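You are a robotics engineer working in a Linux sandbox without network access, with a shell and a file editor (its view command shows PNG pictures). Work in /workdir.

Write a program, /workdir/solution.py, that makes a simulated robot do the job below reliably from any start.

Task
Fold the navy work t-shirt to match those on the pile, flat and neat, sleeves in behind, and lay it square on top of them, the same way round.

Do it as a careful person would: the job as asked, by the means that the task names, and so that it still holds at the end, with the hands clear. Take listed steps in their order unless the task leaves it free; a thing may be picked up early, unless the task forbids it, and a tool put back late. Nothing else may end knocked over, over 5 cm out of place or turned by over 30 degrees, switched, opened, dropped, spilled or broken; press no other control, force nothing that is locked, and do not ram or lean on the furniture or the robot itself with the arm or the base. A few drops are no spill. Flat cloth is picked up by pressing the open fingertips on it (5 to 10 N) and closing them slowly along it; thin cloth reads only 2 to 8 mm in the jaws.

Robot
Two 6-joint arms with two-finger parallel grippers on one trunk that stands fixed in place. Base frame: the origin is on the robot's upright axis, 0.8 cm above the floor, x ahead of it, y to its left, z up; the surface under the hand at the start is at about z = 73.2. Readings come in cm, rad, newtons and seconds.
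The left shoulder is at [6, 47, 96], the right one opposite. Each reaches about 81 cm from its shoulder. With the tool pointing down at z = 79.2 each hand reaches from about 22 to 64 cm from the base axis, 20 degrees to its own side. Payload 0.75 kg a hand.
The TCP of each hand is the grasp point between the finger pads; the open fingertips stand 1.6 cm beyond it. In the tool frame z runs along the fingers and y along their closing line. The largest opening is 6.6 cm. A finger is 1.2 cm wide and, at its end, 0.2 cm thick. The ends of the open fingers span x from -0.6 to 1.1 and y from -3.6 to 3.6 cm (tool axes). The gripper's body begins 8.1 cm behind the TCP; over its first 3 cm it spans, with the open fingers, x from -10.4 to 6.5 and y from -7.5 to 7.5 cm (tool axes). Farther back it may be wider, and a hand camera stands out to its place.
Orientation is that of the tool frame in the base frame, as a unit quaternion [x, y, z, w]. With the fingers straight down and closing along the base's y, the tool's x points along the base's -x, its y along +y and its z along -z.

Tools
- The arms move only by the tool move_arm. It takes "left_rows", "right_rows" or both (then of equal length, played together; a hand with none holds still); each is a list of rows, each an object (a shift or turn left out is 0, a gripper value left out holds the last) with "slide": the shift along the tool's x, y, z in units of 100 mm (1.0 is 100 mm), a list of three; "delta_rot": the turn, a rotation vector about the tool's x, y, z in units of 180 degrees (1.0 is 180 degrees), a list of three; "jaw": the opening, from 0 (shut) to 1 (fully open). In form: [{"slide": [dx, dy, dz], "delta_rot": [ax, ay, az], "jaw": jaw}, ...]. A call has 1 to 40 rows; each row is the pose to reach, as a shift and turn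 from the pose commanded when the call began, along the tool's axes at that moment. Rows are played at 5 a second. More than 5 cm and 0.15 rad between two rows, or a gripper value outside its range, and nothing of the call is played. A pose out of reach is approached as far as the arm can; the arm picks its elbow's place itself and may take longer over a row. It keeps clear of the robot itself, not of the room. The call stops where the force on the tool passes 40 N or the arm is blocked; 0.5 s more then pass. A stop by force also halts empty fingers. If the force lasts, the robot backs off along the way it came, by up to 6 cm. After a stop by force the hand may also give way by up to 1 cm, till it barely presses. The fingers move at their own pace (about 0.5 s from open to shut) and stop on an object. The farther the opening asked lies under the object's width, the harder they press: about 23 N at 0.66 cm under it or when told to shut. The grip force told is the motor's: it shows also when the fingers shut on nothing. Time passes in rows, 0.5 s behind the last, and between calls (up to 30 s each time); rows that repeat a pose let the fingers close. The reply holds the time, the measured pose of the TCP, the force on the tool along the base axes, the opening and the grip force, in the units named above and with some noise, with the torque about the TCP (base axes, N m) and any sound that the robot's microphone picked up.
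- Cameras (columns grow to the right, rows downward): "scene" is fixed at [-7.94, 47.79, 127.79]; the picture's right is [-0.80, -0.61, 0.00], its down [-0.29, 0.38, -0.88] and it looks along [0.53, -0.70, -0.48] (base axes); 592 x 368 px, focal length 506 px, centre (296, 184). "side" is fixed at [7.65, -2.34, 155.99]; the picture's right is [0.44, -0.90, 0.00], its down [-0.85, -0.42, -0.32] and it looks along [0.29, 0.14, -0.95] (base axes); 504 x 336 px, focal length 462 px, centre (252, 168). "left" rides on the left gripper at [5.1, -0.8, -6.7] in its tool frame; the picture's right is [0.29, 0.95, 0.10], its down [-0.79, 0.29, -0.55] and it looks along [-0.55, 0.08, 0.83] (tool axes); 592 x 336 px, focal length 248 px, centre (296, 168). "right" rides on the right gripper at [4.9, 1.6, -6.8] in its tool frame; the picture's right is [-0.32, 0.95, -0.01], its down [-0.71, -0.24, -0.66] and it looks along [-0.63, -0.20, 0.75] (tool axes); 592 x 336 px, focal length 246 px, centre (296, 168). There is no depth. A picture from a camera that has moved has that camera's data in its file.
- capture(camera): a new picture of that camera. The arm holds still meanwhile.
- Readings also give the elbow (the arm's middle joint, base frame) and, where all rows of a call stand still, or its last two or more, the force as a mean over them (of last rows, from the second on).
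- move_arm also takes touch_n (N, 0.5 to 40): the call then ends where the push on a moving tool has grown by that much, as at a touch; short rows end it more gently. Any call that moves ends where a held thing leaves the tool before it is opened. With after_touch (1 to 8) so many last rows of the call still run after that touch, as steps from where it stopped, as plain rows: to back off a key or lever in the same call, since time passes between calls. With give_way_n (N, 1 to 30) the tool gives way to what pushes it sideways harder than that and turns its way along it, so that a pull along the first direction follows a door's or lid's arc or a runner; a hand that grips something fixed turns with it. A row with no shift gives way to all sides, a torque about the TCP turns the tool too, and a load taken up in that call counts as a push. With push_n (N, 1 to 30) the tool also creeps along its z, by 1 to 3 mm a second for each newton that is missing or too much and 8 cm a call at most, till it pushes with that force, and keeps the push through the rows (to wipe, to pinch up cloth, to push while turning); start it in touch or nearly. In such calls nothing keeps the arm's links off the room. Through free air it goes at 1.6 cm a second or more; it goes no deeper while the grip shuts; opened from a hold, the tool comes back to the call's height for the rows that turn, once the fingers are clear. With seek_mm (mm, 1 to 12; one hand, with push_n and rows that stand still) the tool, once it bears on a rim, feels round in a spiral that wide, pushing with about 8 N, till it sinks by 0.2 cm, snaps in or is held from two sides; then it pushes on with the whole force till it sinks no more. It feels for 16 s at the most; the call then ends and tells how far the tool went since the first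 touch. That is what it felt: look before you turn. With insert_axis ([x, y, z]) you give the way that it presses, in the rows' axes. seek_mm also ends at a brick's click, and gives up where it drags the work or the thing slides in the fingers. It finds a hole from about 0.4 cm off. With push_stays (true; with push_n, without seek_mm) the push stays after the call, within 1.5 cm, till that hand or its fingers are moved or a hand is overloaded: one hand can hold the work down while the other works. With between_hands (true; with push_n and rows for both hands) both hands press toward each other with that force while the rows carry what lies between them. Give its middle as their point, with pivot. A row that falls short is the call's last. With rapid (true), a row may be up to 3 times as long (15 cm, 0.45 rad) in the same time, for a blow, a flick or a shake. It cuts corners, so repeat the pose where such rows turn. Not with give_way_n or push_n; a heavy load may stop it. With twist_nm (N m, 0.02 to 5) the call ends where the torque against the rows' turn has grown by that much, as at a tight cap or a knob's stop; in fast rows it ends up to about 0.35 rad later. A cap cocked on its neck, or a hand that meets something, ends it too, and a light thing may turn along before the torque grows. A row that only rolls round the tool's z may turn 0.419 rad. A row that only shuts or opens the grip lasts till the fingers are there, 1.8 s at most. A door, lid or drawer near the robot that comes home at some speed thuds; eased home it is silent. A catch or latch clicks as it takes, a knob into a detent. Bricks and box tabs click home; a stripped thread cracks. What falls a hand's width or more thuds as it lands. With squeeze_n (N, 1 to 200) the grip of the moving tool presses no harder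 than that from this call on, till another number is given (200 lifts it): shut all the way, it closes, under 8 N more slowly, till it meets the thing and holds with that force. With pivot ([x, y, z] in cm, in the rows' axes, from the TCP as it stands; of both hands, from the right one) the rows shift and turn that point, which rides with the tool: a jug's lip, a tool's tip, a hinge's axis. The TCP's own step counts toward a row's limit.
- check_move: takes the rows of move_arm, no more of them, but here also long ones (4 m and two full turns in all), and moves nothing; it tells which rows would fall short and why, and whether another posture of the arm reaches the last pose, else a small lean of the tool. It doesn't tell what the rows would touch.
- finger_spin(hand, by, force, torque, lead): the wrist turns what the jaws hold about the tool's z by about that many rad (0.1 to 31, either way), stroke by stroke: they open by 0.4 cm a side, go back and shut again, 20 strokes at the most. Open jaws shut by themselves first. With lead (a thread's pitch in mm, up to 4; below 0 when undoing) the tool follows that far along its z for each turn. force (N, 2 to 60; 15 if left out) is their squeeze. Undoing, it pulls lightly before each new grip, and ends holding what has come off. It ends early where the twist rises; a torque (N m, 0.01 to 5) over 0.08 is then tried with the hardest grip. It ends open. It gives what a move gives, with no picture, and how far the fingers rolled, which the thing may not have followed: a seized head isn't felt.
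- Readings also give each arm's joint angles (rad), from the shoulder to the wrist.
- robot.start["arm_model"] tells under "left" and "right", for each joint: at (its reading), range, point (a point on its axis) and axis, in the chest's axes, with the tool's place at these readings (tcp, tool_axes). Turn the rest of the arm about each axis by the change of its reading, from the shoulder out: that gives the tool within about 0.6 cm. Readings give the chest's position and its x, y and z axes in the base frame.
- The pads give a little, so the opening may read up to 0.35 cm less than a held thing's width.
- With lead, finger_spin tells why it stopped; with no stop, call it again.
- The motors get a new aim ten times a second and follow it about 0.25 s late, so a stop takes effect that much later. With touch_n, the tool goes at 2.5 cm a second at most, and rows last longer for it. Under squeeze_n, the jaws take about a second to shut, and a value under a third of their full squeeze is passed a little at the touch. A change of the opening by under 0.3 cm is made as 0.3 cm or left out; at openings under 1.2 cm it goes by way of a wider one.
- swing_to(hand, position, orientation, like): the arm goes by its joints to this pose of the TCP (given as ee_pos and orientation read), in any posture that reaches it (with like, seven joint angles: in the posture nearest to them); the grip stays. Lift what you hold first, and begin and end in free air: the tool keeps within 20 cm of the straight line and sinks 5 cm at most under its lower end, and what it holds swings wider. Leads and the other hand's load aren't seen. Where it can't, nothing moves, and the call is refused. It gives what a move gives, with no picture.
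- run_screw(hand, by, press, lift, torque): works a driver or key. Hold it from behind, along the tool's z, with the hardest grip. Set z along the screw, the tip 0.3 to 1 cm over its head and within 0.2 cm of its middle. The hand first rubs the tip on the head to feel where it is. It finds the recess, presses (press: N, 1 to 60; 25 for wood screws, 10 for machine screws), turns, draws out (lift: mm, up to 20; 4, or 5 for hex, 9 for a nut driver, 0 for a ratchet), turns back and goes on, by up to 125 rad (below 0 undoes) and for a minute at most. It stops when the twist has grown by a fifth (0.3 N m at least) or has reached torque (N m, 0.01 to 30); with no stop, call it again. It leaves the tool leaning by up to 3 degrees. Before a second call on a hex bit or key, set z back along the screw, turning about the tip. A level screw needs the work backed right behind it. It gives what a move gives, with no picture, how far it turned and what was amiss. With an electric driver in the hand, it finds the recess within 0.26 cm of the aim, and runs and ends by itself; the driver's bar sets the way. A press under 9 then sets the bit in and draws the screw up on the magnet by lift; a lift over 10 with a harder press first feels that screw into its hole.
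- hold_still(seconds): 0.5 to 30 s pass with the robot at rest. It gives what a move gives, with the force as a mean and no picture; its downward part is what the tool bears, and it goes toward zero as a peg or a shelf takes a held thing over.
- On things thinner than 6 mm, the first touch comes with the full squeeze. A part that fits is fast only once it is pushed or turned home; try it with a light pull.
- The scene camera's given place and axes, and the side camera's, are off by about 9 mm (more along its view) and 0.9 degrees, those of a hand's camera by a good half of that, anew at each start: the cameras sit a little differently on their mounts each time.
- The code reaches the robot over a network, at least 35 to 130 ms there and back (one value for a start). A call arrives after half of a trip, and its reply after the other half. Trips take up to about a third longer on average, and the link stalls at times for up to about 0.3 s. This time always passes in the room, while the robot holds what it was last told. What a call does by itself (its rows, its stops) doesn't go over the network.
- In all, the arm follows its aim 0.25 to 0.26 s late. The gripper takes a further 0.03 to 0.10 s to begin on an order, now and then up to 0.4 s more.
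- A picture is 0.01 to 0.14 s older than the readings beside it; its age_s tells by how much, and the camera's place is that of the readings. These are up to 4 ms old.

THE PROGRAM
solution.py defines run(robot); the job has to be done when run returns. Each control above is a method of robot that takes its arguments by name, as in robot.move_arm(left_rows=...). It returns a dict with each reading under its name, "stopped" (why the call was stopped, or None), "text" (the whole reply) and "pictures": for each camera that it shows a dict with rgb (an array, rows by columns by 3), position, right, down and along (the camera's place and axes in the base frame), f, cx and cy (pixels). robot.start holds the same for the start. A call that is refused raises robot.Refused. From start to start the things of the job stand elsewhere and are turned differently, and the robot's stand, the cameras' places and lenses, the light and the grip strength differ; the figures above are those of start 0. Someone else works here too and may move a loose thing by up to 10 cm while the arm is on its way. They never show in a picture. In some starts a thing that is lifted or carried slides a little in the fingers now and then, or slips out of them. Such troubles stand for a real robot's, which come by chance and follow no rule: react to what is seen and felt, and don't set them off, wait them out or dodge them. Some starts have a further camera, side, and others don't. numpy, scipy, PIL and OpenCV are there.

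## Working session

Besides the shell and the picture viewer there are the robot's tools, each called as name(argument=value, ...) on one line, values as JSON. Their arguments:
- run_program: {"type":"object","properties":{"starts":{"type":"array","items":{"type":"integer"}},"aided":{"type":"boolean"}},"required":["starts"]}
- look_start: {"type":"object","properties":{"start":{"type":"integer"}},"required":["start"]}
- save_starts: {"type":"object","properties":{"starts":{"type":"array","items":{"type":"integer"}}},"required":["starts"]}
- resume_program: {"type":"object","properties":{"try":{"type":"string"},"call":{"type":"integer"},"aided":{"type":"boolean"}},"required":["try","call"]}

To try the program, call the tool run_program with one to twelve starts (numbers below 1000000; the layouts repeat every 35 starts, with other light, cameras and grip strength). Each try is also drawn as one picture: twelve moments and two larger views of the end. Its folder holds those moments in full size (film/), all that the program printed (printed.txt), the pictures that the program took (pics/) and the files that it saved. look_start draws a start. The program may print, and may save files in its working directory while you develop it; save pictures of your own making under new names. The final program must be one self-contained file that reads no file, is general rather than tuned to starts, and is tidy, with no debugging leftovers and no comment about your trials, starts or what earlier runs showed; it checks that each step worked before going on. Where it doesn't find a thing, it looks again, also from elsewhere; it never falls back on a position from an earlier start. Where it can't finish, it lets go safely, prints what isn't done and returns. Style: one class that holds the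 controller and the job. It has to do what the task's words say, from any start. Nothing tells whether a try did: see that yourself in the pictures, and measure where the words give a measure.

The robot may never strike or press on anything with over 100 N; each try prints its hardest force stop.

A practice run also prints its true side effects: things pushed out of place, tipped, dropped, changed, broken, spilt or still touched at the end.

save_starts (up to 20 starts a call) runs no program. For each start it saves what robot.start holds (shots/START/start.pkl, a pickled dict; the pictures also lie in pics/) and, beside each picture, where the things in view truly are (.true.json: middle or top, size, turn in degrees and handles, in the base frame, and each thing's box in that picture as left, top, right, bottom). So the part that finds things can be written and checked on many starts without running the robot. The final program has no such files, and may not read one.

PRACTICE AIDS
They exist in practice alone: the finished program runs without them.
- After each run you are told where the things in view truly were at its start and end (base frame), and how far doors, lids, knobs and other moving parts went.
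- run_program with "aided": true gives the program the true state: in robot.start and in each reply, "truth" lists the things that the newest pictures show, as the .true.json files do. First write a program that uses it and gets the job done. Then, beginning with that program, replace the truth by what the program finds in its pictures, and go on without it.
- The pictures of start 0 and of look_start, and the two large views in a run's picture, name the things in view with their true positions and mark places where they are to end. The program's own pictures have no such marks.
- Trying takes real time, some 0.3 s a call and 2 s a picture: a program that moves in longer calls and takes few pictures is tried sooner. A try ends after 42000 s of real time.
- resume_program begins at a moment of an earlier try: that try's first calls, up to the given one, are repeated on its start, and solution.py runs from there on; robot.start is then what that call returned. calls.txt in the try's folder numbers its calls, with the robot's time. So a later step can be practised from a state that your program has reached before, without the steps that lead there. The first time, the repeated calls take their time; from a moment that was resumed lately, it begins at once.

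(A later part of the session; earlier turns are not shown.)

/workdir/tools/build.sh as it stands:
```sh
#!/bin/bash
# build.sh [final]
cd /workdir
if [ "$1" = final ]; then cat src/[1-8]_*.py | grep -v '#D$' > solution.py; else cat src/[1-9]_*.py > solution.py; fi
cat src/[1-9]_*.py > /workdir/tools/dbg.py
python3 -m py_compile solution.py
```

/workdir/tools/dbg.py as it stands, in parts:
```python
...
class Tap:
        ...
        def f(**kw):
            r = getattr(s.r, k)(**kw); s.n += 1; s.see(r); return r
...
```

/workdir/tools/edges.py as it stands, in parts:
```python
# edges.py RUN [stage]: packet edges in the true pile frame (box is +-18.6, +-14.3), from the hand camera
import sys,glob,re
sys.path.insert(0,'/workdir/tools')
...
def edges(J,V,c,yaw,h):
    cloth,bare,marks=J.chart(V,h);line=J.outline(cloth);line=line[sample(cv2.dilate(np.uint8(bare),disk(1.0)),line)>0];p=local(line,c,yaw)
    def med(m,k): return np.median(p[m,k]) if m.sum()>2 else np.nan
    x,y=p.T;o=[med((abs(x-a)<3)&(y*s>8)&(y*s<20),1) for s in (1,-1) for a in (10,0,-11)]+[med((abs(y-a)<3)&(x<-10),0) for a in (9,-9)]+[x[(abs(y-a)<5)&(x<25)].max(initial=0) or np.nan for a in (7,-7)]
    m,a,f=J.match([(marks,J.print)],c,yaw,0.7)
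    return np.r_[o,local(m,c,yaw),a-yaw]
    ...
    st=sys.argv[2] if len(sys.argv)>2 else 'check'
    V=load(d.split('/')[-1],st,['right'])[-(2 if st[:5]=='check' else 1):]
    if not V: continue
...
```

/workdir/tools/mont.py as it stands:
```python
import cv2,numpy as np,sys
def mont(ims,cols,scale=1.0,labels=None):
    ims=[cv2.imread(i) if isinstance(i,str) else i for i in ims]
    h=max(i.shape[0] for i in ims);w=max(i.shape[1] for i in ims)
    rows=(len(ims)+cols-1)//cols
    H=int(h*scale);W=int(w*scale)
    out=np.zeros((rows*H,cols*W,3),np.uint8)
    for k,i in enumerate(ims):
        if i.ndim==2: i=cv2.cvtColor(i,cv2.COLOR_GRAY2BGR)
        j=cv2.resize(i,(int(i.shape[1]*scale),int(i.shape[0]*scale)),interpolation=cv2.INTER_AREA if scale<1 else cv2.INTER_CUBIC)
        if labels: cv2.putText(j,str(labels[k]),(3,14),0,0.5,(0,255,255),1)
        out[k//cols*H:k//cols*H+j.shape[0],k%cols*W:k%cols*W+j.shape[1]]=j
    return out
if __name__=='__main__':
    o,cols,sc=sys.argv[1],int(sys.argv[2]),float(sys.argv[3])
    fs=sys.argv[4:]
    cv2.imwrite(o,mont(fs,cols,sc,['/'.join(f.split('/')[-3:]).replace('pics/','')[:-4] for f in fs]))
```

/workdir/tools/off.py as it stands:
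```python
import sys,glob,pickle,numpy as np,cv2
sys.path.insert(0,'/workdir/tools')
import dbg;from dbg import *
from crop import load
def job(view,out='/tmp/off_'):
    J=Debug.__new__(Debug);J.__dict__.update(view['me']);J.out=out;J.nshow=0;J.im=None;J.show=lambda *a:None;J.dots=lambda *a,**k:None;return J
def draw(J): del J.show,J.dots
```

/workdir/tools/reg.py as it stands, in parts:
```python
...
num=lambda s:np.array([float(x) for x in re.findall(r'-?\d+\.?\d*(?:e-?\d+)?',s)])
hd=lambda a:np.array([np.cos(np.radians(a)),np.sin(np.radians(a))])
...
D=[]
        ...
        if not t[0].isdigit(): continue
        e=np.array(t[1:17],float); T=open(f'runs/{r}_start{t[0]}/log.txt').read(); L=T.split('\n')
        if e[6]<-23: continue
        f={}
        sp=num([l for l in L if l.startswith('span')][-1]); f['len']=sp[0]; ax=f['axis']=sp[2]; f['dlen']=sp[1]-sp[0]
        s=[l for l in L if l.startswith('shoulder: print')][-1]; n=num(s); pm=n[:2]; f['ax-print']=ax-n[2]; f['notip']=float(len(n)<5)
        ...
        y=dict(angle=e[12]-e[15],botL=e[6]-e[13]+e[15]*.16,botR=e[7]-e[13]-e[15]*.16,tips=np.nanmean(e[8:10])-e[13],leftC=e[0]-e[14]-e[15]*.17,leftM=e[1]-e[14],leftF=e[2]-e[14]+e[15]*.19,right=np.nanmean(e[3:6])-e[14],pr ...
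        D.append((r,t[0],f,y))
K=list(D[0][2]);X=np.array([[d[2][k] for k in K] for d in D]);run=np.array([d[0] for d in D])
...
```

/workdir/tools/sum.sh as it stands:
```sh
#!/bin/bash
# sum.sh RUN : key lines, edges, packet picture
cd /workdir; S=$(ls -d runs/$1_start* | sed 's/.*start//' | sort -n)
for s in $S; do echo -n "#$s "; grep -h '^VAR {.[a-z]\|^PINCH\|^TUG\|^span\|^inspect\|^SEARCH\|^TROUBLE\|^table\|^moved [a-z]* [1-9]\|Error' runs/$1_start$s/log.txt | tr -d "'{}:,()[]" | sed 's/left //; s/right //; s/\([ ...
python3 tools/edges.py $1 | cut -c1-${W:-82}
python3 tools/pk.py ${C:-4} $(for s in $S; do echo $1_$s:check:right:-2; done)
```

run_program(starts=[340,342,344,345,348,316,304,313,298,293,281,302], aided=true)

```text
start 340: the program ran to its end; ended at 161 s after 153 calls; force stops 0; side effects: none; picture: runs/061_start340/film.png
truly, at the start (base frame, cm): navy work t-shirt middle [41.9, 9.7, 75.1], its own corners (two of the hem, then the upper outer ends) [[30.7, -6.5, 73.6], [25.1, 22.6, 73.9], [46.0, 33.6, 73.9], [46.5, -8.8, 75.9]], the middle of its top edge [54.6, 14.9, 74.3], 31% lying open; folded work t-shirt middle [48.1, -34.4, 76.4], turned -81.0 degrees; folded work t-shirt middle [48.5, -34.9, 74.3], turned -83.0 degrees
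truly, at the end (base frame, cm): navy work t-shirt middle [40.1, 6.6, 74.4], its own corners (two of the hem, then the upper outer ends) [[71.3, -18.9, 75.6], [75.7, 26.7, 75.2], [25.5, 33.2, 73.5], [19.9, -14.9, 73.5]], the middle of its top edge [27.1, 9.1, 73.6], 75% lying open; folded work t-shirt middle [49.4, -33.5, 76.4], turned -84.0 degrees; folded work t-shirt middle [49.4, -35.2, 74.3], turned -86.0 degrees
The shirt is not neatly folded on the pile: the shirt keeps being moved.

start 342: the program ran to its end; ended at 277 s after 185 calls; force stops 0; side effects: none; picture: runs/061_start342/film.png
truly, at the start (base frame, cm): navy work t-shirt middle [48.2, 3.9, 74.8], its own corners (two of the hem, then the upper outer ends) [[34.8, -10.5, 73.2], [33.6, 19.2, 73.5], [55.8, 26.9, 73.5], [50.1, -15.1, 75.5]], the middle of its top edge [61.5, 7.2, 73.9], 32% lying open
truly, at the end (base frame, cm): navy work t-shirt middle [57.2, -43.9, 78.1], its own corners (two of the hem, then the upper outer ends) [[68.7, -41.8, 77.2], [69.3, -49.3, 77.2], [66.9, -43.8, 77.3], [60.9, -49.7, 77.0]], the middle of its top edge [75.9, -47.9, 76.7], 29% lying open; folded work t-shirt middle [57.4, -43.7, 76.0], turned -100.0 degrees; folded work t-shirt middle [58.3, -45.6, 73.9], turned -101.0 degrees

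start 344: the program ran to its end; ended at 115 s after 101 calls; force stops 0; side effects: none; picture: runs/061_start344/film.png
truly, at the start (base frame, cm): navy work t-shirt middle [42.0, 5.8, 75.3], its own corners (two of the hem, then the upper outer ends) [[30.6, -10.1, 73.7], [25.5, 19.1, 74.0], [46.6, 29.7, 74.0], [46.4, -12.7, 76.0]], the middle of its top edge [54.8, 10.8, 74.4], 32% lying open; folded work t-shirt middle [46.9, -39.2, 76.5], turned -83.0 degrees; folded work t-shirt middle [47.3, -39.5, 74.5], turned -85.0 degrees
truly, at the end (base frame, cm): navy work t-shirt middle [44.8, 16.7, 75.8], its own corners (two of the hem, then the upper outer ends) [[52.4, 1.6, 74.7], [28.7, 41.6, 74.4], [56.5, 16.4, 73.6], [33.7, 17.7, 73.7]], the middle of its top edge [49.2, 25.4, 73.7], 22% lying open; folded work t-shirt middle [46.7, -38.2, 76.5], turned -81.0 degrees; folded work t-shirt middle [47.0, -39.1, 74.5], turned -83.0 degrees
The shirt is not neatly folded on the pile: the right hand cannot reach [59.  8.].

start 345: the program ran to its end; ended at 226 s after 156 calls; force stops 0; side effects: none; picture: runs/061_start345/film.png
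truly, at the start (base frame, cm): navy work t-shirt middle [46.3, 2.4, 74.8], its own corners (two of the hem, then the upper outer ends) [[33.7, -12.7, 73.3], [30.8, 16.9, 73.6], [52.6, 25.9, 73.6], [49.2, -16.4, 75.5]], the middle of its top edge [59.4, 6.5, 74.0], 32% lying open; folded work t-shirt middle [46.8, -39.6, 76.1], turned -102.0 degrees; folded work t-shirt middle [47.0, -40.8, 74.0], turned -105.0 degrees
truly, at the end (base frame, cm): navy work t-shirt middle [45.5, -41.8, 78.2], its own corners (two of the hem, then the upper outer ends) [[59.5, -39.7, 77.4], [55.8, -47.1, 77.3], [53.4, -41.8, 78.0], [52.6, -48.4, 77.1]], the middle of its top edge [63.3, -47.1, 77.2], 29% lying open; folded work t-shirt middle [46.0, -41.8, 76.1], turned -104.0 degrees; folded work t-shirt middle [46.9, -43.0, 74.0], turned -107.0 degrees

start 348: the program ran to its end; ended at 275 s after 183 calls; force stops 0; side effects: none; picture: runs/061_start348/film.png
truly, at the start (base frame, cm): navy work t-shirt middle [38.8, 17.9, 76.4], its own corners (two of the hem, then the upper outer ends) [[24.2, 4.7, 74.8], [25.4, 34.3, 75.1], [48.3, 40.2, 75.1], [39.0, -1.2, 77.1]], the middle of its top edge [52.3, 20.0, 75.5], 32% lying open; folded work t-shirt middle [48.7, -32.6, 77.6], turned -79.0 degrees; folded work t-shirt middle [49.2, -32.4, 75.5], turned -82.0 degrees
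truly, at the end (base frame, cm): navy work t-shirt middle [47.0, -31.8, 79.6], its own corners (two of the hem, then the upper outer ends) [[57.7, -27.4, 78.7], [62.4, -34.8, 78.7], [55.1, -28.2, 79.4], [53.2, -35.3, 78.7]], the middle of its top edge [63.8, -25.9, 78.7], 29% lying open; folded work t-shirt middle [49.4, -31.3, 77.6], turned -79.0 degrees; folded work t-shirt middle [50.5, -31.5, 75.5], turned -79.0 degrees

start 316: the program ran to its end; ended at 302 s after 191 calls; force stops 0; side effects: none; picture: runs/061_start316/film.png
truly, at the start (base frame, cm): navy work t-shirt middle [46.6, 5.2, 75.3], its own corners (two of the hem, then the upper outer ends) [[31.0, -6.8, 73.7], [34.6, 22.6, 74.0], [57.9, 26.7, 74.0], [45.4, -13.8, 76.0]], the middle of its top edge [60.3, 6.3, 74.4], 32% lying open
truly, at the end (base frame, cm): navy work t-shirt middle [56.6, -39.5, 78.8], its own corners (two of the hem, then the upper outer ends) [[55.5, -39.0, 79.5], [65.3, -38.1, 80.0], [67.1, -37.1, 78.7], [66.2, -44.2, 77.6]], the middle of its top edge [76.3, -36.6, 77.7], 29% lying open; folded work t-shirt middle [60.7, -40.1, 76.5], turned -83.0 degrees; folded work t-shirt middle [60.9, -40.4, 74.5], turned -85.0 degrees

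start 304: the program ran to its end; ended at 276 s after 179 calls; force stops 0; side effects: none; picture: runs/061_start304/film.png
truly, at the start (base frame, cm): navy work t-shirt middle [49.0, 5.7, 75.0], its own corners (two of the hem, then the upper outer ends) [[32.1, -4.3, 73.4], [39.3, 24.5, 73.7], [62.8, 25.7, 73.7], [45.5, -13.0, 75.7]], the middle of its top edge [62.7, 5.1, 74.1], 32% lying open
truly, at the end (base frame, cm): navy work t-shirt middle [47.7, -48.5, 78.3], its own corners (two of the hem, then the upper outer ends) [[59.0, -47.2, 77.5], [58.7, -55.9, 77.5], [54.2, -47.3, 78.6], [56.9, -50.8, 77.5]], the middle of its top edge [58.8, -56.9, 79.8], 27% lying open; folded work t-shirt middle [48.4, -49.4, 76.2], turned -98.0 degrees; folded work t-shirt middle [49.7, -50.8, 74.2], turned -100.0 degrees

start 313: the program ran to its end; ended at 265 s after 177 calls; force stops 0; side effects: none; picture: runs/061_start313/film.png
truly, at the start (base frame, cm): navy work t-shirt middle [38.8, 17.9, 75.2], its own corners (two of the hem, then the upper outer ends) [[24.2, 4.7, 73.6], [25.4, 34.3, 73.9], [48.3, 40.2, 73.9], [39.0, -1.2, 75.9]], the middle of its top edge [52.3, 20.0, 74.3], 32% lying open; folded work t-shirt middle [48.7, -32.6, 76.4], turned -79.0 degrees; folded work t-shirt middle [49.2, -32.4, 74.4], turned -82.0 degrees
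truly, at the end (base frame, cm): navy work t-shirt middle [48.4, -34.8, 78.5], its own corners (two of the hem, then the upper outer ends) [[57.6, -29.9, 78.5], [61.7, -36.9, 77.9], [56.4, -28.4, 79.2], [54.6, -38.2, 77.5]], the middle of its top edge [66.3, -30.3, 77.6], 29% lying open; folded work t-shirt middle [50.4, -34.6, 76.4], turned -79.0 degrees; folded work t-shirt middle [50.9, -34.8, 74.4], turned -81.0 degrees

start 298: the program ran to its end; ended at 247 s after 162 calls; force stops 0; side effects: none; picture: runs/061_start298/film.png
truly, at the start (base frame, cm): navy work t-shirt middle [40.7, 5.9, 75.0], its own corners (two of the hem, then the upper outer ends) [[26.6, -7.8, 73.5], [26.7, 21.9, 73.7], [49.3, 28.6, 73.7], [41.7, -13.1, 75.7]], the middle of its top edge [54.1, 8.6, 74.1], 32% lying open; folded work t-shirt middle [47.9, -45.5, 76.2], turned -89.0 degrees; folded work t-shirt middle [48.4, -46.0, 74.2], turned -92.0 degrees
truly, at the end (base frame, cm): navy work t-shirt middle [46.8, -45.5, 78.4], its own corners (two of the hem, then the upper outer ends) [[57.7, -42.3, 77.8], [60.2, -48.6, 77.4], [56.0, -43.4, 78.6], [53.3, -51.0, 77.3]], the middle of its top edge [65.1, -44.0, 77.4], 28% lying open; folded work t-shirt middle [47.2, -44.2, 76.2], turned -88.0 degrees; folded work t-shirt middle [48.3, -44.5, 74.2], turned -90.0 degrees

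start 293: the program ran to its end; ended at 224 s after 154 calls; force stops 0; side effects: none; picture: runs/061_start293/film.png
truly, at the start (base frame, cm): navy work t-shirt middle [49.2, 9.1, 75.5], its own corners (two of the hem, then the upper outer ends) [[35.7, -5.3, 73.9], [34.6, 24.4, 74.2], [56.9, 32.1, 74.2], [51.0, -9.9, 76.2]], the middle of its top edge [62.5, 12.3, 74.6], 32% lying open; folded work t-shirt middle [58.7, -34.9, 76.7], turned -95.0 degrees
truly, at the end (base frame, cm): navy work t-shirt middle [57.6, -33.8, 78.9], its own corners (two of the hem, then the upper outer ends) [[68.0, -34.4, 77.8], [70.3, -39.7, 78.0], [65.2, -29.8, 78.7], [61.2, -41.4, 78.1]], the middle of its top edge [76.6, -35.3, 77.8], 29% lying open; folded work t-shirt middle [58.7, -34.0, 76.7], turned -97.0 degrees; folded work t-shirt middle [59.6, -35.2, 74.6], turned -97.0 degrees

start 281: the program ran to its end; ended at 285 s after 177 calls; force stops 0; side effects: none; picture: runs/061_start281/film.png
truly, at the start (base frame, cm): navy work t-shirt middle [46.6, 5.2, 75.9], its own corners (two of the hem, then the upper outer ends) [[31.0, -6.8, 74.4], [34.6, 22.6, 74.6], [57.9, 26.7, 74.6], [45.4, -13.8, 76.6]], the middle of its top edge [60.3, 6.3, 75.0], 32% lying open
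truly, at the end (base frame, cm): navy work t-shirt middle [59.5, -40.5, 79.3], its own corners (two of the hem, then the upper outer ends) [[68.1, -36.2, 78.6], [72.7, -43.7, 78.3], [68.4, -37.2, 78.8], [67.3, -43.8, 78.2]], the middle of its top edge [78.1, -38.5, 78.3], 30% lying open; folded work t-shirt middle [60.7, -40.0, 77.1], turned -80.0 degrees; folded work t-shirt middle [61.0, -40.8, 75.1], turned -82.0 degrees

start 302: the program ran to its end; ended at 248 s after 175 calls; force stops 0; side effects: none; picture: runs/061_start302/film.png
truly, at the start (base frame, cm): navy work t-shirt middle [41.8, 15.9, 76.2], its own corners (two of the hem, then the upper outer ends) [[32.9, -1.6, 74.6], [23.5, 26.5, 74.9], [42.7, 40.2, 74.9], [48.9, -1.8, 76.9]], the middle of its top edge [53.7, 22.8, 75.3], 32% lying open; folded work t-shirt middle [47.2, -30.8, 77.4], turned -94.0 degrees; folded work t-shirt middle [47.6, -32.0, 75.3], turned -96.0 degrees
truly, at the end (base frame, cm): navy work t-shirt middle [45.8, -30.6, 79.5], its own corners (two of the hem, then the upper outer ends) [[57.7, -27.6, 78.5], [59.6, -34.8, 78.5], [53.1, -29.8, 79.4], [52.1, -35.8, 78.5]], the middle of its top edge [64.0, -30.3, 78.5], 28% lying open; folded work t-shirt middle [47.2, -29.8, 77.4], turned -91.0 degrees; folded work t-shirt middle [48.5, -31.2, 75.3], turned -93.0 degrees
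```

```bash
cd /workdir && cp -r src old/src_061; W=110 tools/sum.sh 061 | cut -c1-330; python3 tools/tru.py 061; grep -h ^TIGHT runs/061*/log.txt | awk '{printf "%s>%s%s ", $3,$4,$5}'
```

```text
#281 edge 27.4 ;spr 0 0.24/33 0.27/32;hal 0 0.35/32 0.35/33;len 29.34 axis 18.46;sid 0 0.65/28;sid 0 0.3/33;bey 1.8;TUG 12.2 1.5;bey 1.7;
#293 edge 27.4 ;spr 0 0.2/33 0.17/32;hal 0 0.31/33 0.34/32;len 27.71 axis 17.97;sid 0 0.51/32;sid 0 0.41/32;bey 1.0;
#298 edge 19.29;spr 0 0.23/24 0.17/24;hal 0 0.35/24 0.38/20;len 26.70 axis 14.14;sid 0 0.65/17;sid 0 0.47/16;bey 1.4;
#302 edge 20.83;spr 0 0.26/19 0.18/22;hal 0 0.42/20 0.38/17;len 26.97 axis 18.69;sid 0 0.62/19;sid 0 0.53/16;bey 1.0;
#304 edge 22.72;spr 0 0.18/32 0.19/33;hal 0 0.35/33 0.32/33;len 29.22 axis 17.13;sid 0 0.72/25;sid 0 0.4/32;bey 1.8;TUG 10.7/1;bey 2.5;
#313 edge 18.11;spr 0 0.22/26 0.18/26;hal 0 0.33/27 0.33/27;len 28.40 axis 21.17;sid 0 0.59/21;sid 0 0.33/27;bey 1.9;TUG 11.8 1.6;bey 1.2;
#316 edge 27.43;spr 0 0.24/25 0.24/24;hal 0 0.21/25 0.42/25;hal 1 0.33/25;len 29.63 axis 23.84;sid 0 0.51/25;sid 0 0.39/25;bey 3.0;TUG 10.9/2;bey 2.8;TUG 11.5 2.3;bey 2.0;
#340 VAR again 1;edge 15.99;spr 0 0.28/32 0.2/32;moved 46 depth 1.8;moved 50 depth 1.8;moved 57 depth 1.8;moved 54 depth 1.8;TROUBLE the shirt keeps being moved Traceback most recent call last;
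#342 VAR drop left;edge 25.82;spr 0 0.22/25 0.18/25;spr 0 0.14/24 0.0/1;spr 1 0.2/25;hal 0 0.34/25 0.41/16;len 27.96 axis 14.26;sid 0 0.64/22;sid 0 0.34/25;bey 1.9;
#344 VAR drop right;edge 17.9;spr 0 0.18/29 0.16/28;SEARCH the corners of the hem are not in sight;SEARCH the corners of the hem are not in sight;TROUBLE the hand cannot reach 59.  8. Traceback most recent call last;
#345 edge 23.83;spr 0 0.18/31 0.18/31;hal 0 0.35/30 0.35/31;len 28.94 axis 20.77;sid 0 0.58/30;sid 0 0.4/31;bey 1.4;
#348 edge 18.18;spr 0 0.19/33 0.25/33;hal 0 0.34/32 0.4/20;len 27.16 axis 20.11;sid 0 0.59/33;sid 0 0.47/32;bey 2.9;TUG 10.2/2;bey 1.9;
      left(col mid fold)  right(col mid fold) bottom(l r) tips(l r) print x y a | believed pile - true
 281  14.1  14.3  14.6 -15.3 -14.2   nan -18.8 -17.8  18.8  18.7   0.5  -0.5  -3.5  -0.1  -0.5  -0.1 
 293  13.5  13.9  14.0 -13.9 -13.7   nan -17.5 -16.7  19.3  18.8   1.6   1.2  -2.3   0.1  -0.3   1.1 
 298  14.3  13.4  12.7 -14.0 -13.8 -14.6 -18.3 -17.0  18.9  18.7   1.2   0.6  -1.8  -0.2  -0.3   1.1 
 302  14.2  13.7  13.7 -14.0 -14.0 -15.2 -17.8 -17.1  17.7  17.5   0.4   0.1  -2.7  -0.5  -0.5   1.5 
 304  13.9  15.5  15.1 -14.9 -14.5 -14.4 -17.5 -17.5  16.3  15.8   0.4  -0.1  -3.3  -0.6  -0.5   2.1 
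 313  14.6  14.4  14.6 -14.3 -14.1 -13.7 -20.0 -18.2  17.4  17.8  -0.6   0.4   0.7  -1.1  -0.2   1.8 
 316  14.8  14.1  13.6 -14.5 -14.1 -13.6 -20.0 -18.5  17.6  18.2   0.4   0.4   0.5  -0.3   0.0   1.7 
 342  13.5  13.8  14.0 -14.2 -14.1 -14.0 -17.4 -17.3  18.9  18.0   0.6  -0.5   0.3  -0.8  -0.4   1.6 drop:left
 345  14.3  13.7  13.4 -14.5 -14.3   nan -17.3 -17.9  17.8  17.2   0.8   0.8  -3.9  -0.9  -0.3   1.4 
 348  14.5  14.7  14.8 -13.5 -13.8 -14.2 -20.1 -17.5  15.7  16.4  -0.4   0.6  -0.7  -1.0  -0.1   1.6 
mean  14.3  14.0  14.0 -14.2 -14.1 -14.2 -18.1 -17.5  17.7  17.9   0.5   0.4  -2.0  -0.5  -0.3   1.6
 std   0.4   0.6   0.7   0.5   0.2   0.5   1.1   0.5   1.1   0.9   0.6   0.5   1.7   0.4   0.2   0.6
 281  15.5  14.1 -18.5  12.9 -17.6 -13.0  14.4 -16.0  17.4  -1.5  -1.3  -0.3   4.6   7.9   2.5  11.2  -5.7
 293  17.0  13.0 -16.6  12.9 -16.1 -13.5  16.5 -13.7  17.9   0.9  -1.1   0.1   4.8   9.3   0.7  12.2  -4.2
 298  16.1  13.9 -18.5   9.5 -16.2 -14.9  16.5 -14.3  17.9  -0.4  -0.4  -1.3   4.7  10.6   1.5  12.8  -4.9
 302  15.3  13.2 -18.0  12.1 -15.2 -15.0  15.3 -14.3  16.8  -0.2  -1.4  -0.8   5.1  10.5   2.4  12.5  -4.8
 304  14.7  14.1 -16.4  15.1 -17.1 -11.7  15.5 -14.0  11.3  -6.0  -0.8   0.8   5.1  10.2   3.7  11.1  -5.0
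 313  14.2  13.8 -19.5  12.4 -17.3 -13.7  15.7 -13.2  16.4   1.2  -2.0   0.2   4.2   8.0   3.2  10.7  -4.4
 316  13.8  15.3 -21.0  11.7 -17.8 -12.5  16.4 -12.3  15.9   1.6  -4.0   1.1   5.1  -5.0   1.7   4.8   1.4
 342  16.8  13.4 -17.0  12.8 -16.7 -13.0  16.7 -14.7  18.9  -0.9  -0.2  -0.2   5.2  10.8   3.8  12.7  -3.4
 345  16.4  15.0 -16.6  12.3 -16.8 -12.8  14.7 -15.2  18.1  -1.0  -0.5  -0.1   5.3  12.6   5.3  10.8  -2.8
 348  13.5  13.8 -19.8  13.1 -15.7 -14.9  14.0 -13.8  15.2   2.6  -2.5  -0.0   4.4   8.9   2.2  12.1  -5.9
      topL        botL        botR        topR        neck        centre      top   hemR        hemL
 med  15.4  13.9 -18.2  12.6 -16.7 -13.2  15.6 -14.1  17.1  -0.3  -1.2  -0.1   4.9   9.7   2.4  11.6  -4.6
 std   1.2   0.7   1.5   1.3   0.8   1.1   0.9   1.0   2.0   2.2   1.1   0.7   0.4   4.7   1.3   2.2   2.0
22.4>(0.65,28.6) 21.0>(0.38,20.9) 17.8>(0.65,17.5) 16.3>(0.47,16.1) 20.0>(0.26,20.2) 21.8>(0.18,22.0) 20.5>(0.42,20.8) 16.7>(0.38,17.0) 18.7>(0.62,19.0) 16.6>(0.53,16.5) 17.9>(0.18,32.9) 17.8>(0.72,25.7) 21.5>(0.59,21.3) 17.2>(0.41,16.7) 17.1>(0.64,22.6) 19.9>(0.4,20.5) 17.1>(0.59,33.0) 
```

View /workdir/view/a.png

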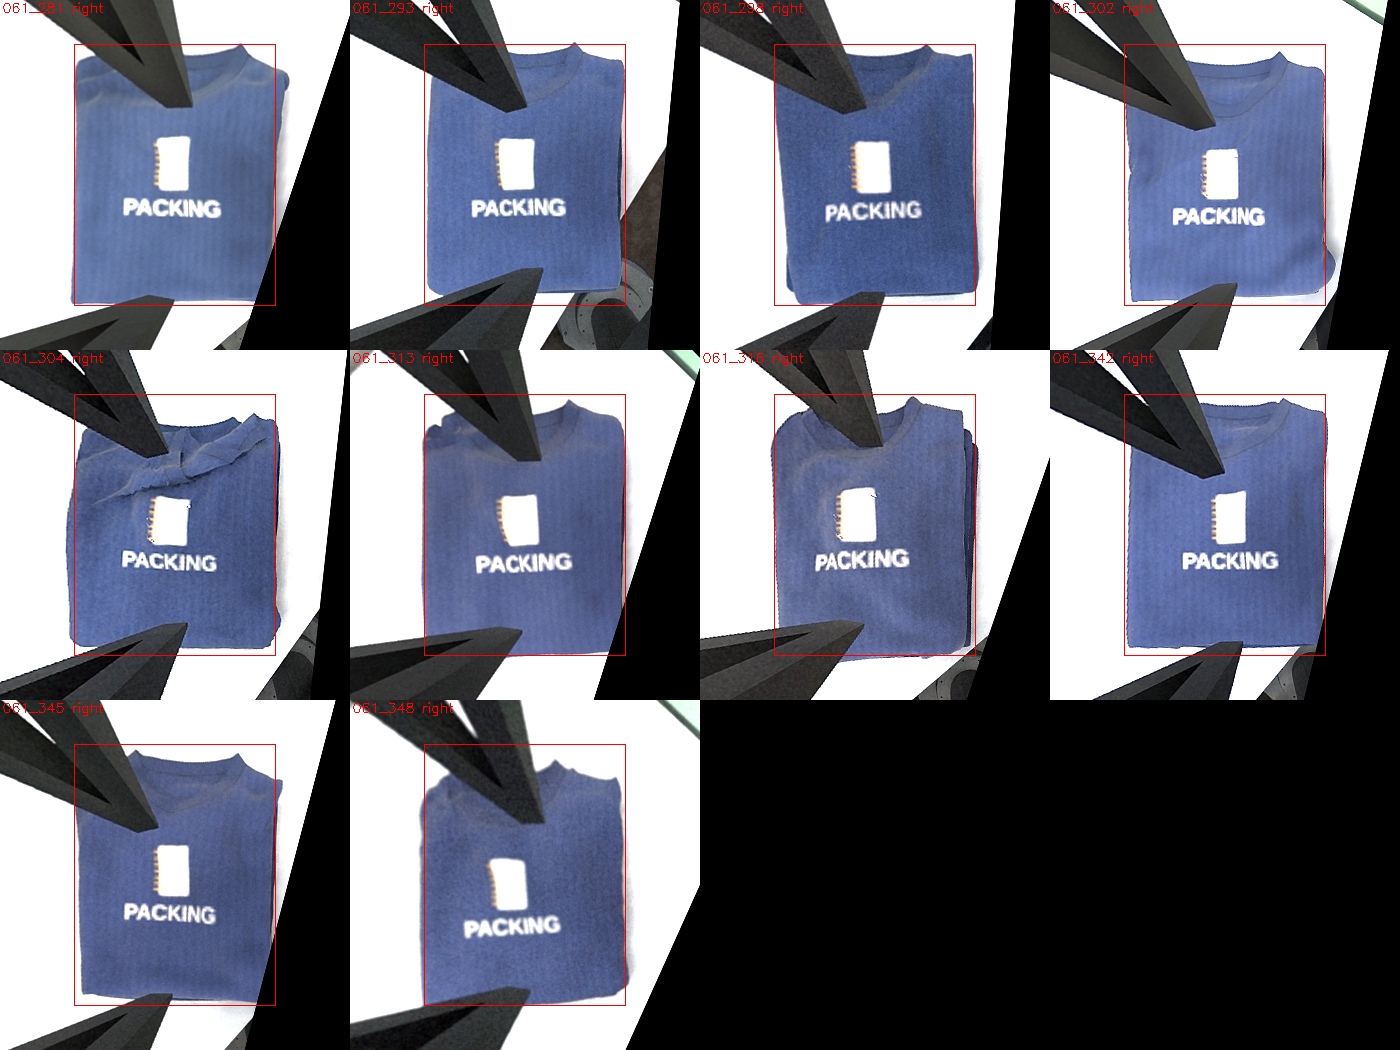

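```bash
cd /workdir && for s in 304 316 348 313 281; do grep -A6 '^TUG' runs/061_start$s/log.txt | grep -v '===\|^--' | cut -d'|' -f2 | cut -c1-80; done; python3 tools/side.py 061 | grep '304\|316\|348\|313\|281'; python3 tools/pk.py 5 $(for i in 1 -1; do for s in 304 316 348 313 281; do echo 061_$s:check:right:$i; done; done)
```

```text
TUG 10.7 1.7
 r [ 63.5 -20.8 4.9] e=[-0.1 0.3 0.7] ln=12 F=[-3 -1 14] w=4.61/1
 r [ 63.5 -19.9 4.8] e=[-0.2 1.1 0.6] ln=12 F=[ 3 3 13] w=0.7/22
 r [ 64.1 -22. 5.1] e=[-0.8 0.8 -1.4] ln=14 F=[1 3 2] w=0.66/21
 r [ 64.7 -23.1 11.7] e=[-0.6 0.1 -2.8] ln=18 F=[9 4 0] w=2.96/0
 r [46.6 -4.1 5.9] e=[-14.2 17. -7.6] ln=8 F=[ 0 1 -3] w=6.56/0
TUG 10.9 2.7
 r [ 66. -19.2 4.6] e=[ 0.1 -0.3 0.2] ln=20 F=[ 1 -1 11] w=4.59/0
 r [ 65.4 -18.2 4.4] e=[-0.4 0.7 -0. ] ln=20 F=[-4 0 11] w=0.0/17
 r [ 65.5 -19.5 9.2] e=[-0.7 -0.2 -3.2] ln=22 F=[ 4 1 -2] w=3.0/0
 r [46.5 -5. 6.3] e=[-16.4 14.3 -7.4] ln=16 F=[ 3 1 -2] w=6.6/0
 r [ 62.5 -19.3 11.1] e=[-0.4 0. -2.6] ln=16 F=[ 6 3 -1] w=6.6/0
TUG 11.5 2.3
 r [ 66.2 -19.9 4.7] e=[-0. -0.5 0.3] ln=20 F=[-9 -5 12] w=4.62/0
 r [ 66.1 -18.8 4.4] e=[-0.2 0.6 0. ] ln=20 F=[-4 -1 9] w=0.18/15
 r [ 67.5 -20.7 4.5] e=[-0.8 0.6 -2.2] ln=24 F=[5 4 1] w=0.18/15
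 r [ 67.9 -21.4 11.8] e=[-0.8 0.2 -2.9] ln=28 F=[10 4 0] w=3.0/0
 r [46.5 -4.9 6.7] e=[-16.4 14.4 -7. ] ln=16 F=[ 3 3 -2] w=6.6/0
TUG 10.2 2.5
 r [ 64.4 -19.5 5.4] e=[ 0. -0.2 1.2] ln=16 F=[-10 -5 16] w=4.59/0
 r [ 64.5 -18.5 5.3] e=[0.1 0.7 1. ] ln=16 F=[-6 -2 12] w=0.19/17
 r [ 65.8 -20.5 5.4] e=[-0.7 0.9 -1.2] ln=20 F=[2 3 3] w=0.19/16
 r [ 66.3 -21.7 11.8] e=[-0.5 0. -2.8] ln=24 F=[8 4 0] w=2.98/0
 r [45.5 -4.9 6.5] e=[-16.4 15.2 -7. ] ln=14 F=[6 6 0] w=6.6/0
TUG 11.8 1.6
 r [ 67. -20.4 5.4] e=[ 0.3 -0.3 1.2] ln=20 F=[-11 -5 17] w=4.66/0
 r [ 67. -19.7 5.1] e=[0.3 0.4 0.9] ln=20 F=[ 3 2 14] w=0.18/17
 r [ 67.6 -20.9 5.4] e=[-0.7 0.7 -1.2] ln=24 F=[2 2 3] w=0.18/16
 r [ 67.8 -21.9 11. ] e=[-0.8 0.1 -3.5] ln=26 F=[ 1 1 -2] w=3.0/0
 r [46.7 -5.5 6.6] e=[-16.4 14.4 -6.9] ln=16 F=[ 6 5 -1] w=6.59/0
TUG 12.2 1.5
 r [ 66.7 -20.5 5. ] e=[-0.1 -0.2 0.6] ln=20 F=[-8 -4 12] w=4.59/0
 r [ 66.6 -19.8 4.6] e=[-0.2 0.6 0.2] ln=20 F=[ 3 2 10] w=0.19/17
 r [ 67.2 -20.8 4.7] e=[-1.1 1. -2. ] ln=24 F=[6 5 3] w=0.19/17
 r [ 67.6 -22.1 11.2] e=[-1. 0. -3.5] ln=26 F=[ 0 1 -3] w=3.0/0
 r [46.8 -4.6 6.4] e=[-16.1 15.2 -7.3] ln=16 F=[ 6 7 -1] w=6.59/0
 281  16.6 -19.6  17.2 -17.7   0.6   1.0  -0.6  14.6 -19.2  14.2 -17.6
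 281  17.1 -18.7  17.5 -17.7   0.6   0.1  -2.5  15.4 -18.5  14.4 -17.7
 304  15.1 -18.5  15.4 -17.5   1.0   1.3  -7.2  12.7 -18.7  15.3 -17.0
 304  15.5 -16.7  15.4 -17.3   1.0   0.2  -5.1  14.7 -16.1  15.2 -16.3
 313  16.2 -19.5  16.6 -17.5   1.0   0.1   2.5  14.1 -19.9  15.9 -17.5
 313  17.3 -18.4  16.7 -17.4   0.6   0.3  -2.5  14.6 -18.9  15.5 -17.5
 316  15.3 -20.6  17.0 -18.6   0.3   2.0   4.8  12.9 -21.8  16.1 -18.2
 316  15.9 -20.4  17.1 -18.6  -0.2   0.2  -1.3  13.3 -21.8  16.1 -18.1
 316  16.6 -19.6  16.9 -18.4   0.7   0.4  -1.5  14.0 -20.8  16.4 -18.0
 348  14.6 -19.6  14.3 -17.1  -0.5   1.5   7.2  13.3 -20.9  13.7 -15.8
 348  15.8 -18.5  14.4 -16.7   0.8   0.6  -1.3  13.4 -19.8  13.9 -15.9
```

View /workdir/view/a.png

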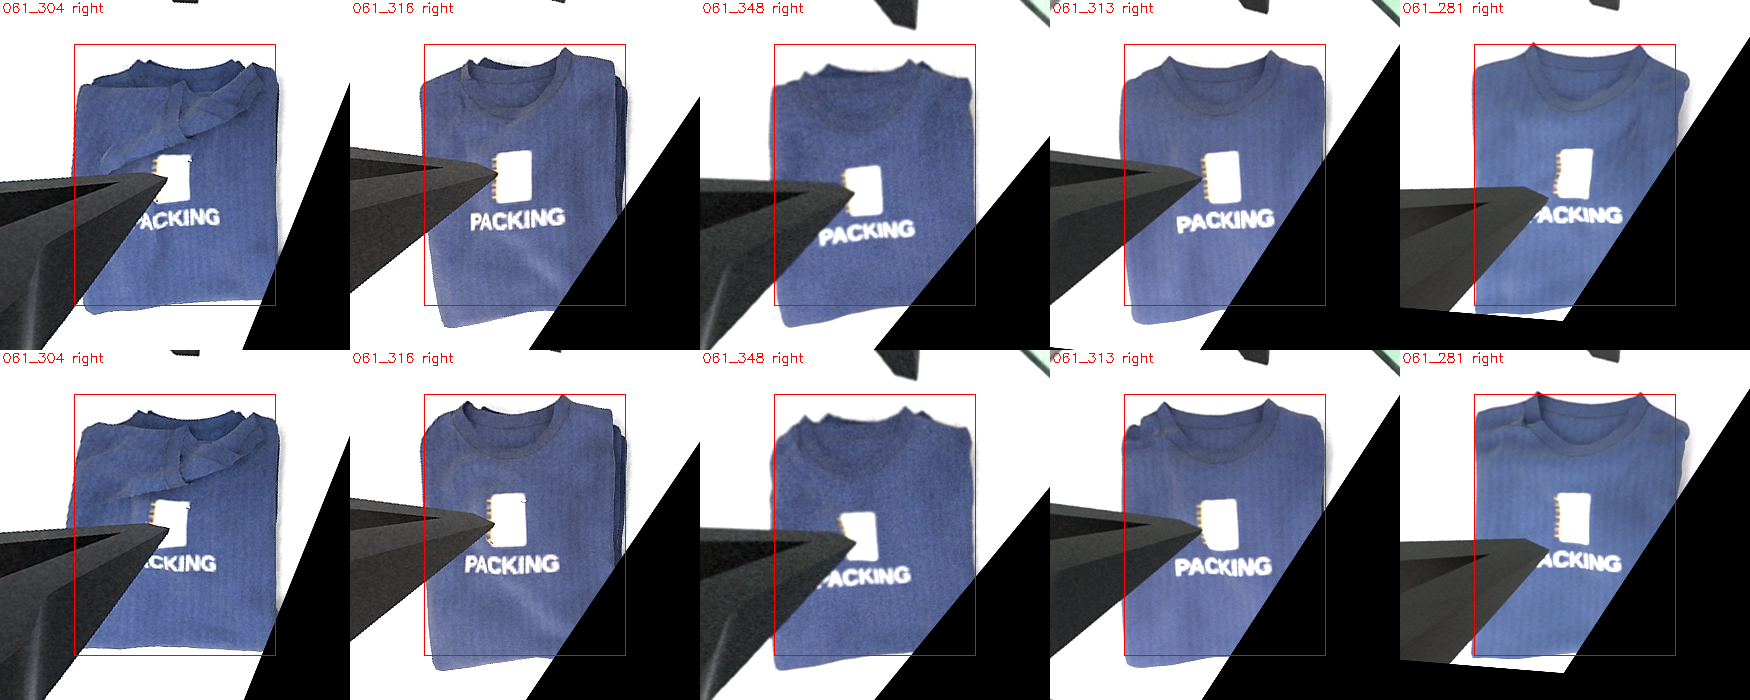

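```bash
cd /workdir && ls runs/061_start304/c*.png runs/061_start340/c*.png | xargs -n1 basename | tr '\n' ' '; cat tools/cm.py; python3 - <<'EOF'
import cv2,glob,numpy as np
ims=[]
def crop(f,t):
    im=cv2.imread(f); x0,x1,y0,y1=14,80,-45,40
    im=im[int((94-x1)/.2):int((94-x0)/.2),int((70-y1)/.2):int((70-y0)/.2)].copy(); cv2.putText(im,t,(2,12),0,.45,(0,0,255),1); return im
rows=[]
for i in (0,-2):
    rows.append(np.hstack([crop(sorted(glob.glob(f'runs/061_start{s}/c*_sides.png'))[i],f'{s} {i}') for s in (304,316,348)]+[crop(sorted(glob.glob('runs/061_start340/c*_half.png'))[0],'340') if i==0 else crop(sorted(glob.glob('runs/061_start304/c*_half.png'))[0],'304 half')]))
cv2.imwrite('view/a.png',np.vstack(rows))
EOF
grep -m2 -B3 '^moved.* [1-9][0-9]* depth' runs/061_start340/log.txt | cut -c1-170
```

```text
c01_survey.png c02_survey.png c03_survey.png c04_spread.png c05_spread.png c06_half.png c07_half.png c08_sides.png c09_sides.png c10_fetch.png c11_fetch.png c12_fetch.png c13_fetch.png c14_sides.png c15_sides.png c16_check.png c17_check.png c18_return.png c19_return.png c20_return.png c01_survey.png c02_survey.png c03_survey.png c04_room.png c05_room.png c06_spread.png c07_spread.png c08_half.png c09_half.png c10_half.png c11_half.png c12_half.png c13_half.png c14_half.png c15_half.png c16_return.png c17_return.png # cm.py out run pattern x0 x1 y0 y1 scale cols starts...  : montage of crops of the chart pictures
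import sys,glob,cv2,numpy as np
sys.path.insert(0,'/workdir/tools')
from mont import mont
out,run,pat=sys.argv[1:4];x0,x1,y0,y1,sc=map(float,sys.argv[4:9]);cols=int(sys.argv[9])
ims=[];lab=[]
for s in sys.argv[10:]:
  for p in pat.split(','):
    p,_,k=p.partition(':')
    f=sorted(glob.glob(f'/workdir/runs/{run}_start{s}/c*_{p}.png'))
    if not f: continue
    im=cv2.imread(f[int(k or 0)])
    r0=int(440-(x1-6)/.2);r1=int(440-(x0-6)/.2);c0=int(750-(y1+80)/.2);c1=int(750-(y0+80)/.2)
    ims.append(im[max(r0,0):r1,max(c0,0):c1]);lab.append(s+' '+p)
cv2.imwrite(out,mont(ims,cols,sc,lab))
waist fit 1.88 [-1.6   0.15]
truth centre=[40.1,6.6,74.4] corners=[[71.4,-19.9,74.9],[75.7,26.7,75.2],[25.5,33.2,73.5],[18.1,-16.2,75.2]] top_z=79.0 own_corners=[[71.3,-18.9,75.6],[75.7,26.7,75.2],[2
[ 862 t=118.0 #111] | l [38.8 24. 10.8] e=[-0.2 0. -0.2] ln=0 F=[ 1 -1 1] w=4.6/0 | r [ 38.1 -13.9 10.8] e=[-0.2 -0.1 -0.2] ln=0 F=[0 1 1] w=4.68/0
moved left 46 depth 1.8
--
waist fit 1.88 [-1.6   0.15]
truth centre=[40.1,6.6,74.4] corners=[[71.4,-19.9,74.9],[75.7,26.7,75.2],[25.5,33.2,73.5],[18.1,-16.2,75.2]] top_z=79.0 own_corners=[[71.3,-18.9,75.6],[75.7,26.7,75.2],[2
[ 870 t=125.3 #120] | l [38.9 23.9 10.8] e=[-0.1 -0. -0.2] ln=0 F=[ 0 -1 2] w=4.6/0 | r [ 38. -13.7 10.8] e=[-0.3 0.2 -0.2] ln=0 F=[0 1 1] w=4.68/0
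moved left 50 depth 1.8
```

View /workdir/view/a.png

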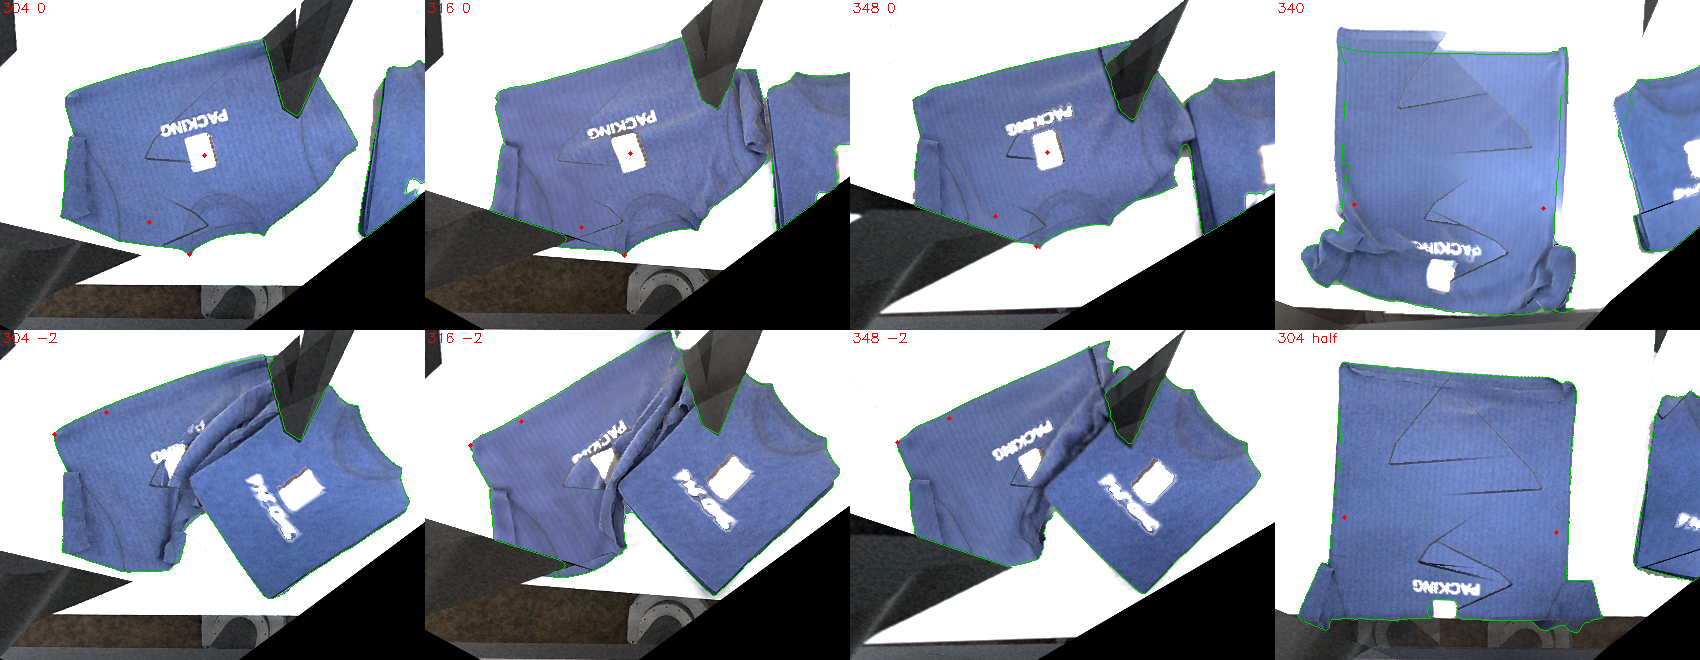

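```bash
cd /workdir && sed -i "/VAR.pop('again'/d" src/5_job.py && echo '{}' > src/var.json && tools/build.sh && python3 - <<'EOF'
s=open('/workdir/tools/edges.py').read()
s=s.replace("[-(2 if st[:5]=='check' else 1):]","\n    V=V[:2] if os.environ.get('FIRST') else V[-(2 if st[:5]=='check' else 1):]").replace("import sys,glob,re","import sys,glob,re,os")
open('/workdir/tools/edges.py','w').write(s)
s=open('/workdir/tools/reg.py').read()
s=s.replace("D=[]\n","D=[];os.environ['FIRST']='1'\n",1).replace("if e[6]<-23: continue","if e[6]<-23 or '=== lay' in T.split('=== half')[0]: continue")
s=s.replace("L=T.split('\\n')","L=T.split('\\n')\n        while any(l.startswith('TIGHT') for l in L):\n            i=[l.startswith('TIGHT') for l in L].index(True); del L[i-2:i+1]")
s=s.replace("        D.append((r,t[0],f,y))","""        tl=[l for l in T.split('=== check')[1].split('\\n') if l.startswith('truth c')][0]; pp=num(tl.split('pile ')[1]); cc=(num(tl.split(' corners=')[1])[:12].reshape(4,3)[:,:2]-pp[:2])@np.array([hd(pp[3]),hd(pp[3]+90)]).T; cc=cc[np.argsort(np.arctan2(cc[:,1],cc[:,0])%(2*np.pi))]
        y=dict(angle=y['angle'],botL=y['botL'],botR=y['botR'],missL=cc[:2,0].mean(),missR=cc[2:,0].mean(),shear=cc[:2,0].mean()-cc[2:,0].mean(),errx=e[13],erra=e[15]); f['errx'],f['erry'],f['erra']=e[13:16]
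        D.append((r,t[0],f,y))""")
open('/workdir/tools/reg.py','w').write(s)
EOF
rm -f /tmp/edges05[78].txt /tmp/edges061.txt; F=axis,len,errx,erra,moved,wR,wL,px,py,pa,dz python3 tools/reg.py 046 049 052 057 058 061
```

```text
61 len 27.73±1.04 axis 17.81±3.34 dlen 0.46±0.21 ax-print 4.32±3.44 notip 0.07±0.23 ax-tip 5.06±3.59 moved 3.33±2.12 printoff 14.35±0.66 ax-fold -4.59±2.85 latR 0.02±0.34 latL -0.80±0.22 alongL -0.09±0.14 leanR 33.48±3.53 leanL 21.48±6.49 span 25.02±0.40 wR 0.58±0.07 wL 0.36±0.07 dz -1.18±0.23 taut 1.37±0.56 zR 0.83±0.18 zL 0.45±0.45 px 46.74±1.86 py -21.73±0.89 pa -50.61±3.76 height 3.59±0.10 size 27.71±0.19 spreadL 0.21±0.03 spreadR 0.19±0.03 halfL 0.35±0.03 halfR 0.35±0.03 rx 26.36±0.60 ry 0.34±0.28 rz 1.18±0.23 Lx -15.55±0.85 Ly -9.05±0.34 errx -0.40±0.41 erry -0.27±0.52 erra 0.40±1.49
angle -1.0 -2.1 0.1 -2.3 -3.5 -1.0 sd 3.68: pa->3.15 py->2.90 zL->2.78 ax-print->2.63 [ 0.36  1.46 -2.14 -0.27]
botL -17.6 -17.3 -18.0 -17.9 -17.3 -18.5 sd 1.15: pa->0.93 Lx->0.84 wL->0.76 zL->0.73 [-0.21  0.72 -6.35  0.46]
botR -17.2 -17.1 -17.2 -17.4 -17.2 -17.4 sd 0.46: len->0.38 leanR->0.33 px->0.30 halfR->0.28 [-0.28  0.05 -0.07 -3.5 ]
missL -0.9 -0.5 -1.4 -0.6 0.1 -2.1 sd 1.47: pa->1.14 Ly->1.05 erra->0.98 spreadR->0.92 [ -0.24  -0.97  -0.29 -10.5 ]
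missR -0.5 0.0 -0.5 -1.1 -1.0 -0.8 sd 0.76: pa->0.68 Lx->0.62 size->0.58 ax-tip->0.55 [-0.1   0.34  1.25  0.05]
shear -0.4 -0.5 -0.9 0.5 1.0 -1.4 sd 1.31: pa->1.18 erra->1.07 wL->0.98 py->0.92 [-0.18 -0.35 -6.58 -0.42]
errx -0.5 -0.5 -0.2 -0.3 -0.3 -0.5 sd 0.41: errx->0.00 ax-print->0.00 ax-print->0.00 halfL->0.00 [ 1. -0.  0. -0.]
erra 0.0 0.7 0.5 -0.1 0.2 1.4 sd 1.49: erra->0.00 len->0.00 notip->0.00 notip->0.00 [ 1. -0. -0. -0.]
angle 3.68->2.71 [ 0.09 -0.6  -0.19  0.17 -0.13 -6.32  4.15  0.22  1.6   0.3   0.73] t [ 0.45 -1.62 -0.2   0.58 -0.4  -1.12  0.66  0.66  3.53  1.65  0.42]
botL 1.15->0.77 [ 0.01 -0.35 -0.01  0.01 -0.05  2.52 -2.39 -0.14 -0.38 -0.1   0.92] t [ 0.18 -3.33 -0.04  0.14 -0.53  1.56 -1.33 -1.45 -2.9  -1.97  1.88]
botR 0.46->0.31 [-0.06 -0.3  -0.03 -0.01  0.06  0.87 -0.85 -0.05 -0.04 -0.02  0.15] t [-2.51 -7.11 -0.22 -0.31  1.59  1.35 -1.18 -1.39 -0.87 -0.85  0.77]
missL 1.47->0.85 [ 0.02 -0.09  0.35 -0.25 -0.14  1.52 -3.54 -0.09 -0.5  -0.2   1.49] t [ 0.32 -0.76  1.13 -2.77 -1.36  0.85 -1.78 -0.79 -3.49 -3.59  2.76]
missR 0.76->0.60 [ 0.04 -0.13  0.51  0.1  -0.11 -1.02  0.6   0.04  0.06 -0.09 -0.02] t [ 0.87 -1.6   2.31  1.49 -1.56 -0.81  0.43  0.47  0.57 -2.3  -0.05]
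shear 1.31->0.83 [-0.02  0.04 -0.16 -0.35 -0.03  2.54 -4.14 -0.12 -0.56 -0.11  1.51] t [-0.31  0.39 -0.52 -3.93 -0.26  1.47 -2.14 -1.15 -4.   -2.02  2.87]
errx 0.41->0.00 [-0.  0.  1. -0. -0.  0. -0.  0. -0.  0.  0.] t [-2.42e+00  4.97e-01  5.83e+14 -5.35e-01 -8.91e-01  2.40e-02 -3.17e-02  1.18e+00 -1.08e-01  2.08e+00  9.27e-02]
erra 1.49->0.00 [ 0.  0.  0.  1.  0.  0.  0. -0.  0. -0.  0.] t [ 2.74e+00  1.35e-01  9.22e-02  2.94e+14  7.13e-01  4.61e-03  1.15e-02 -6.07e-01  4.31e-03 -2.34e+00  9.98e-03]
```

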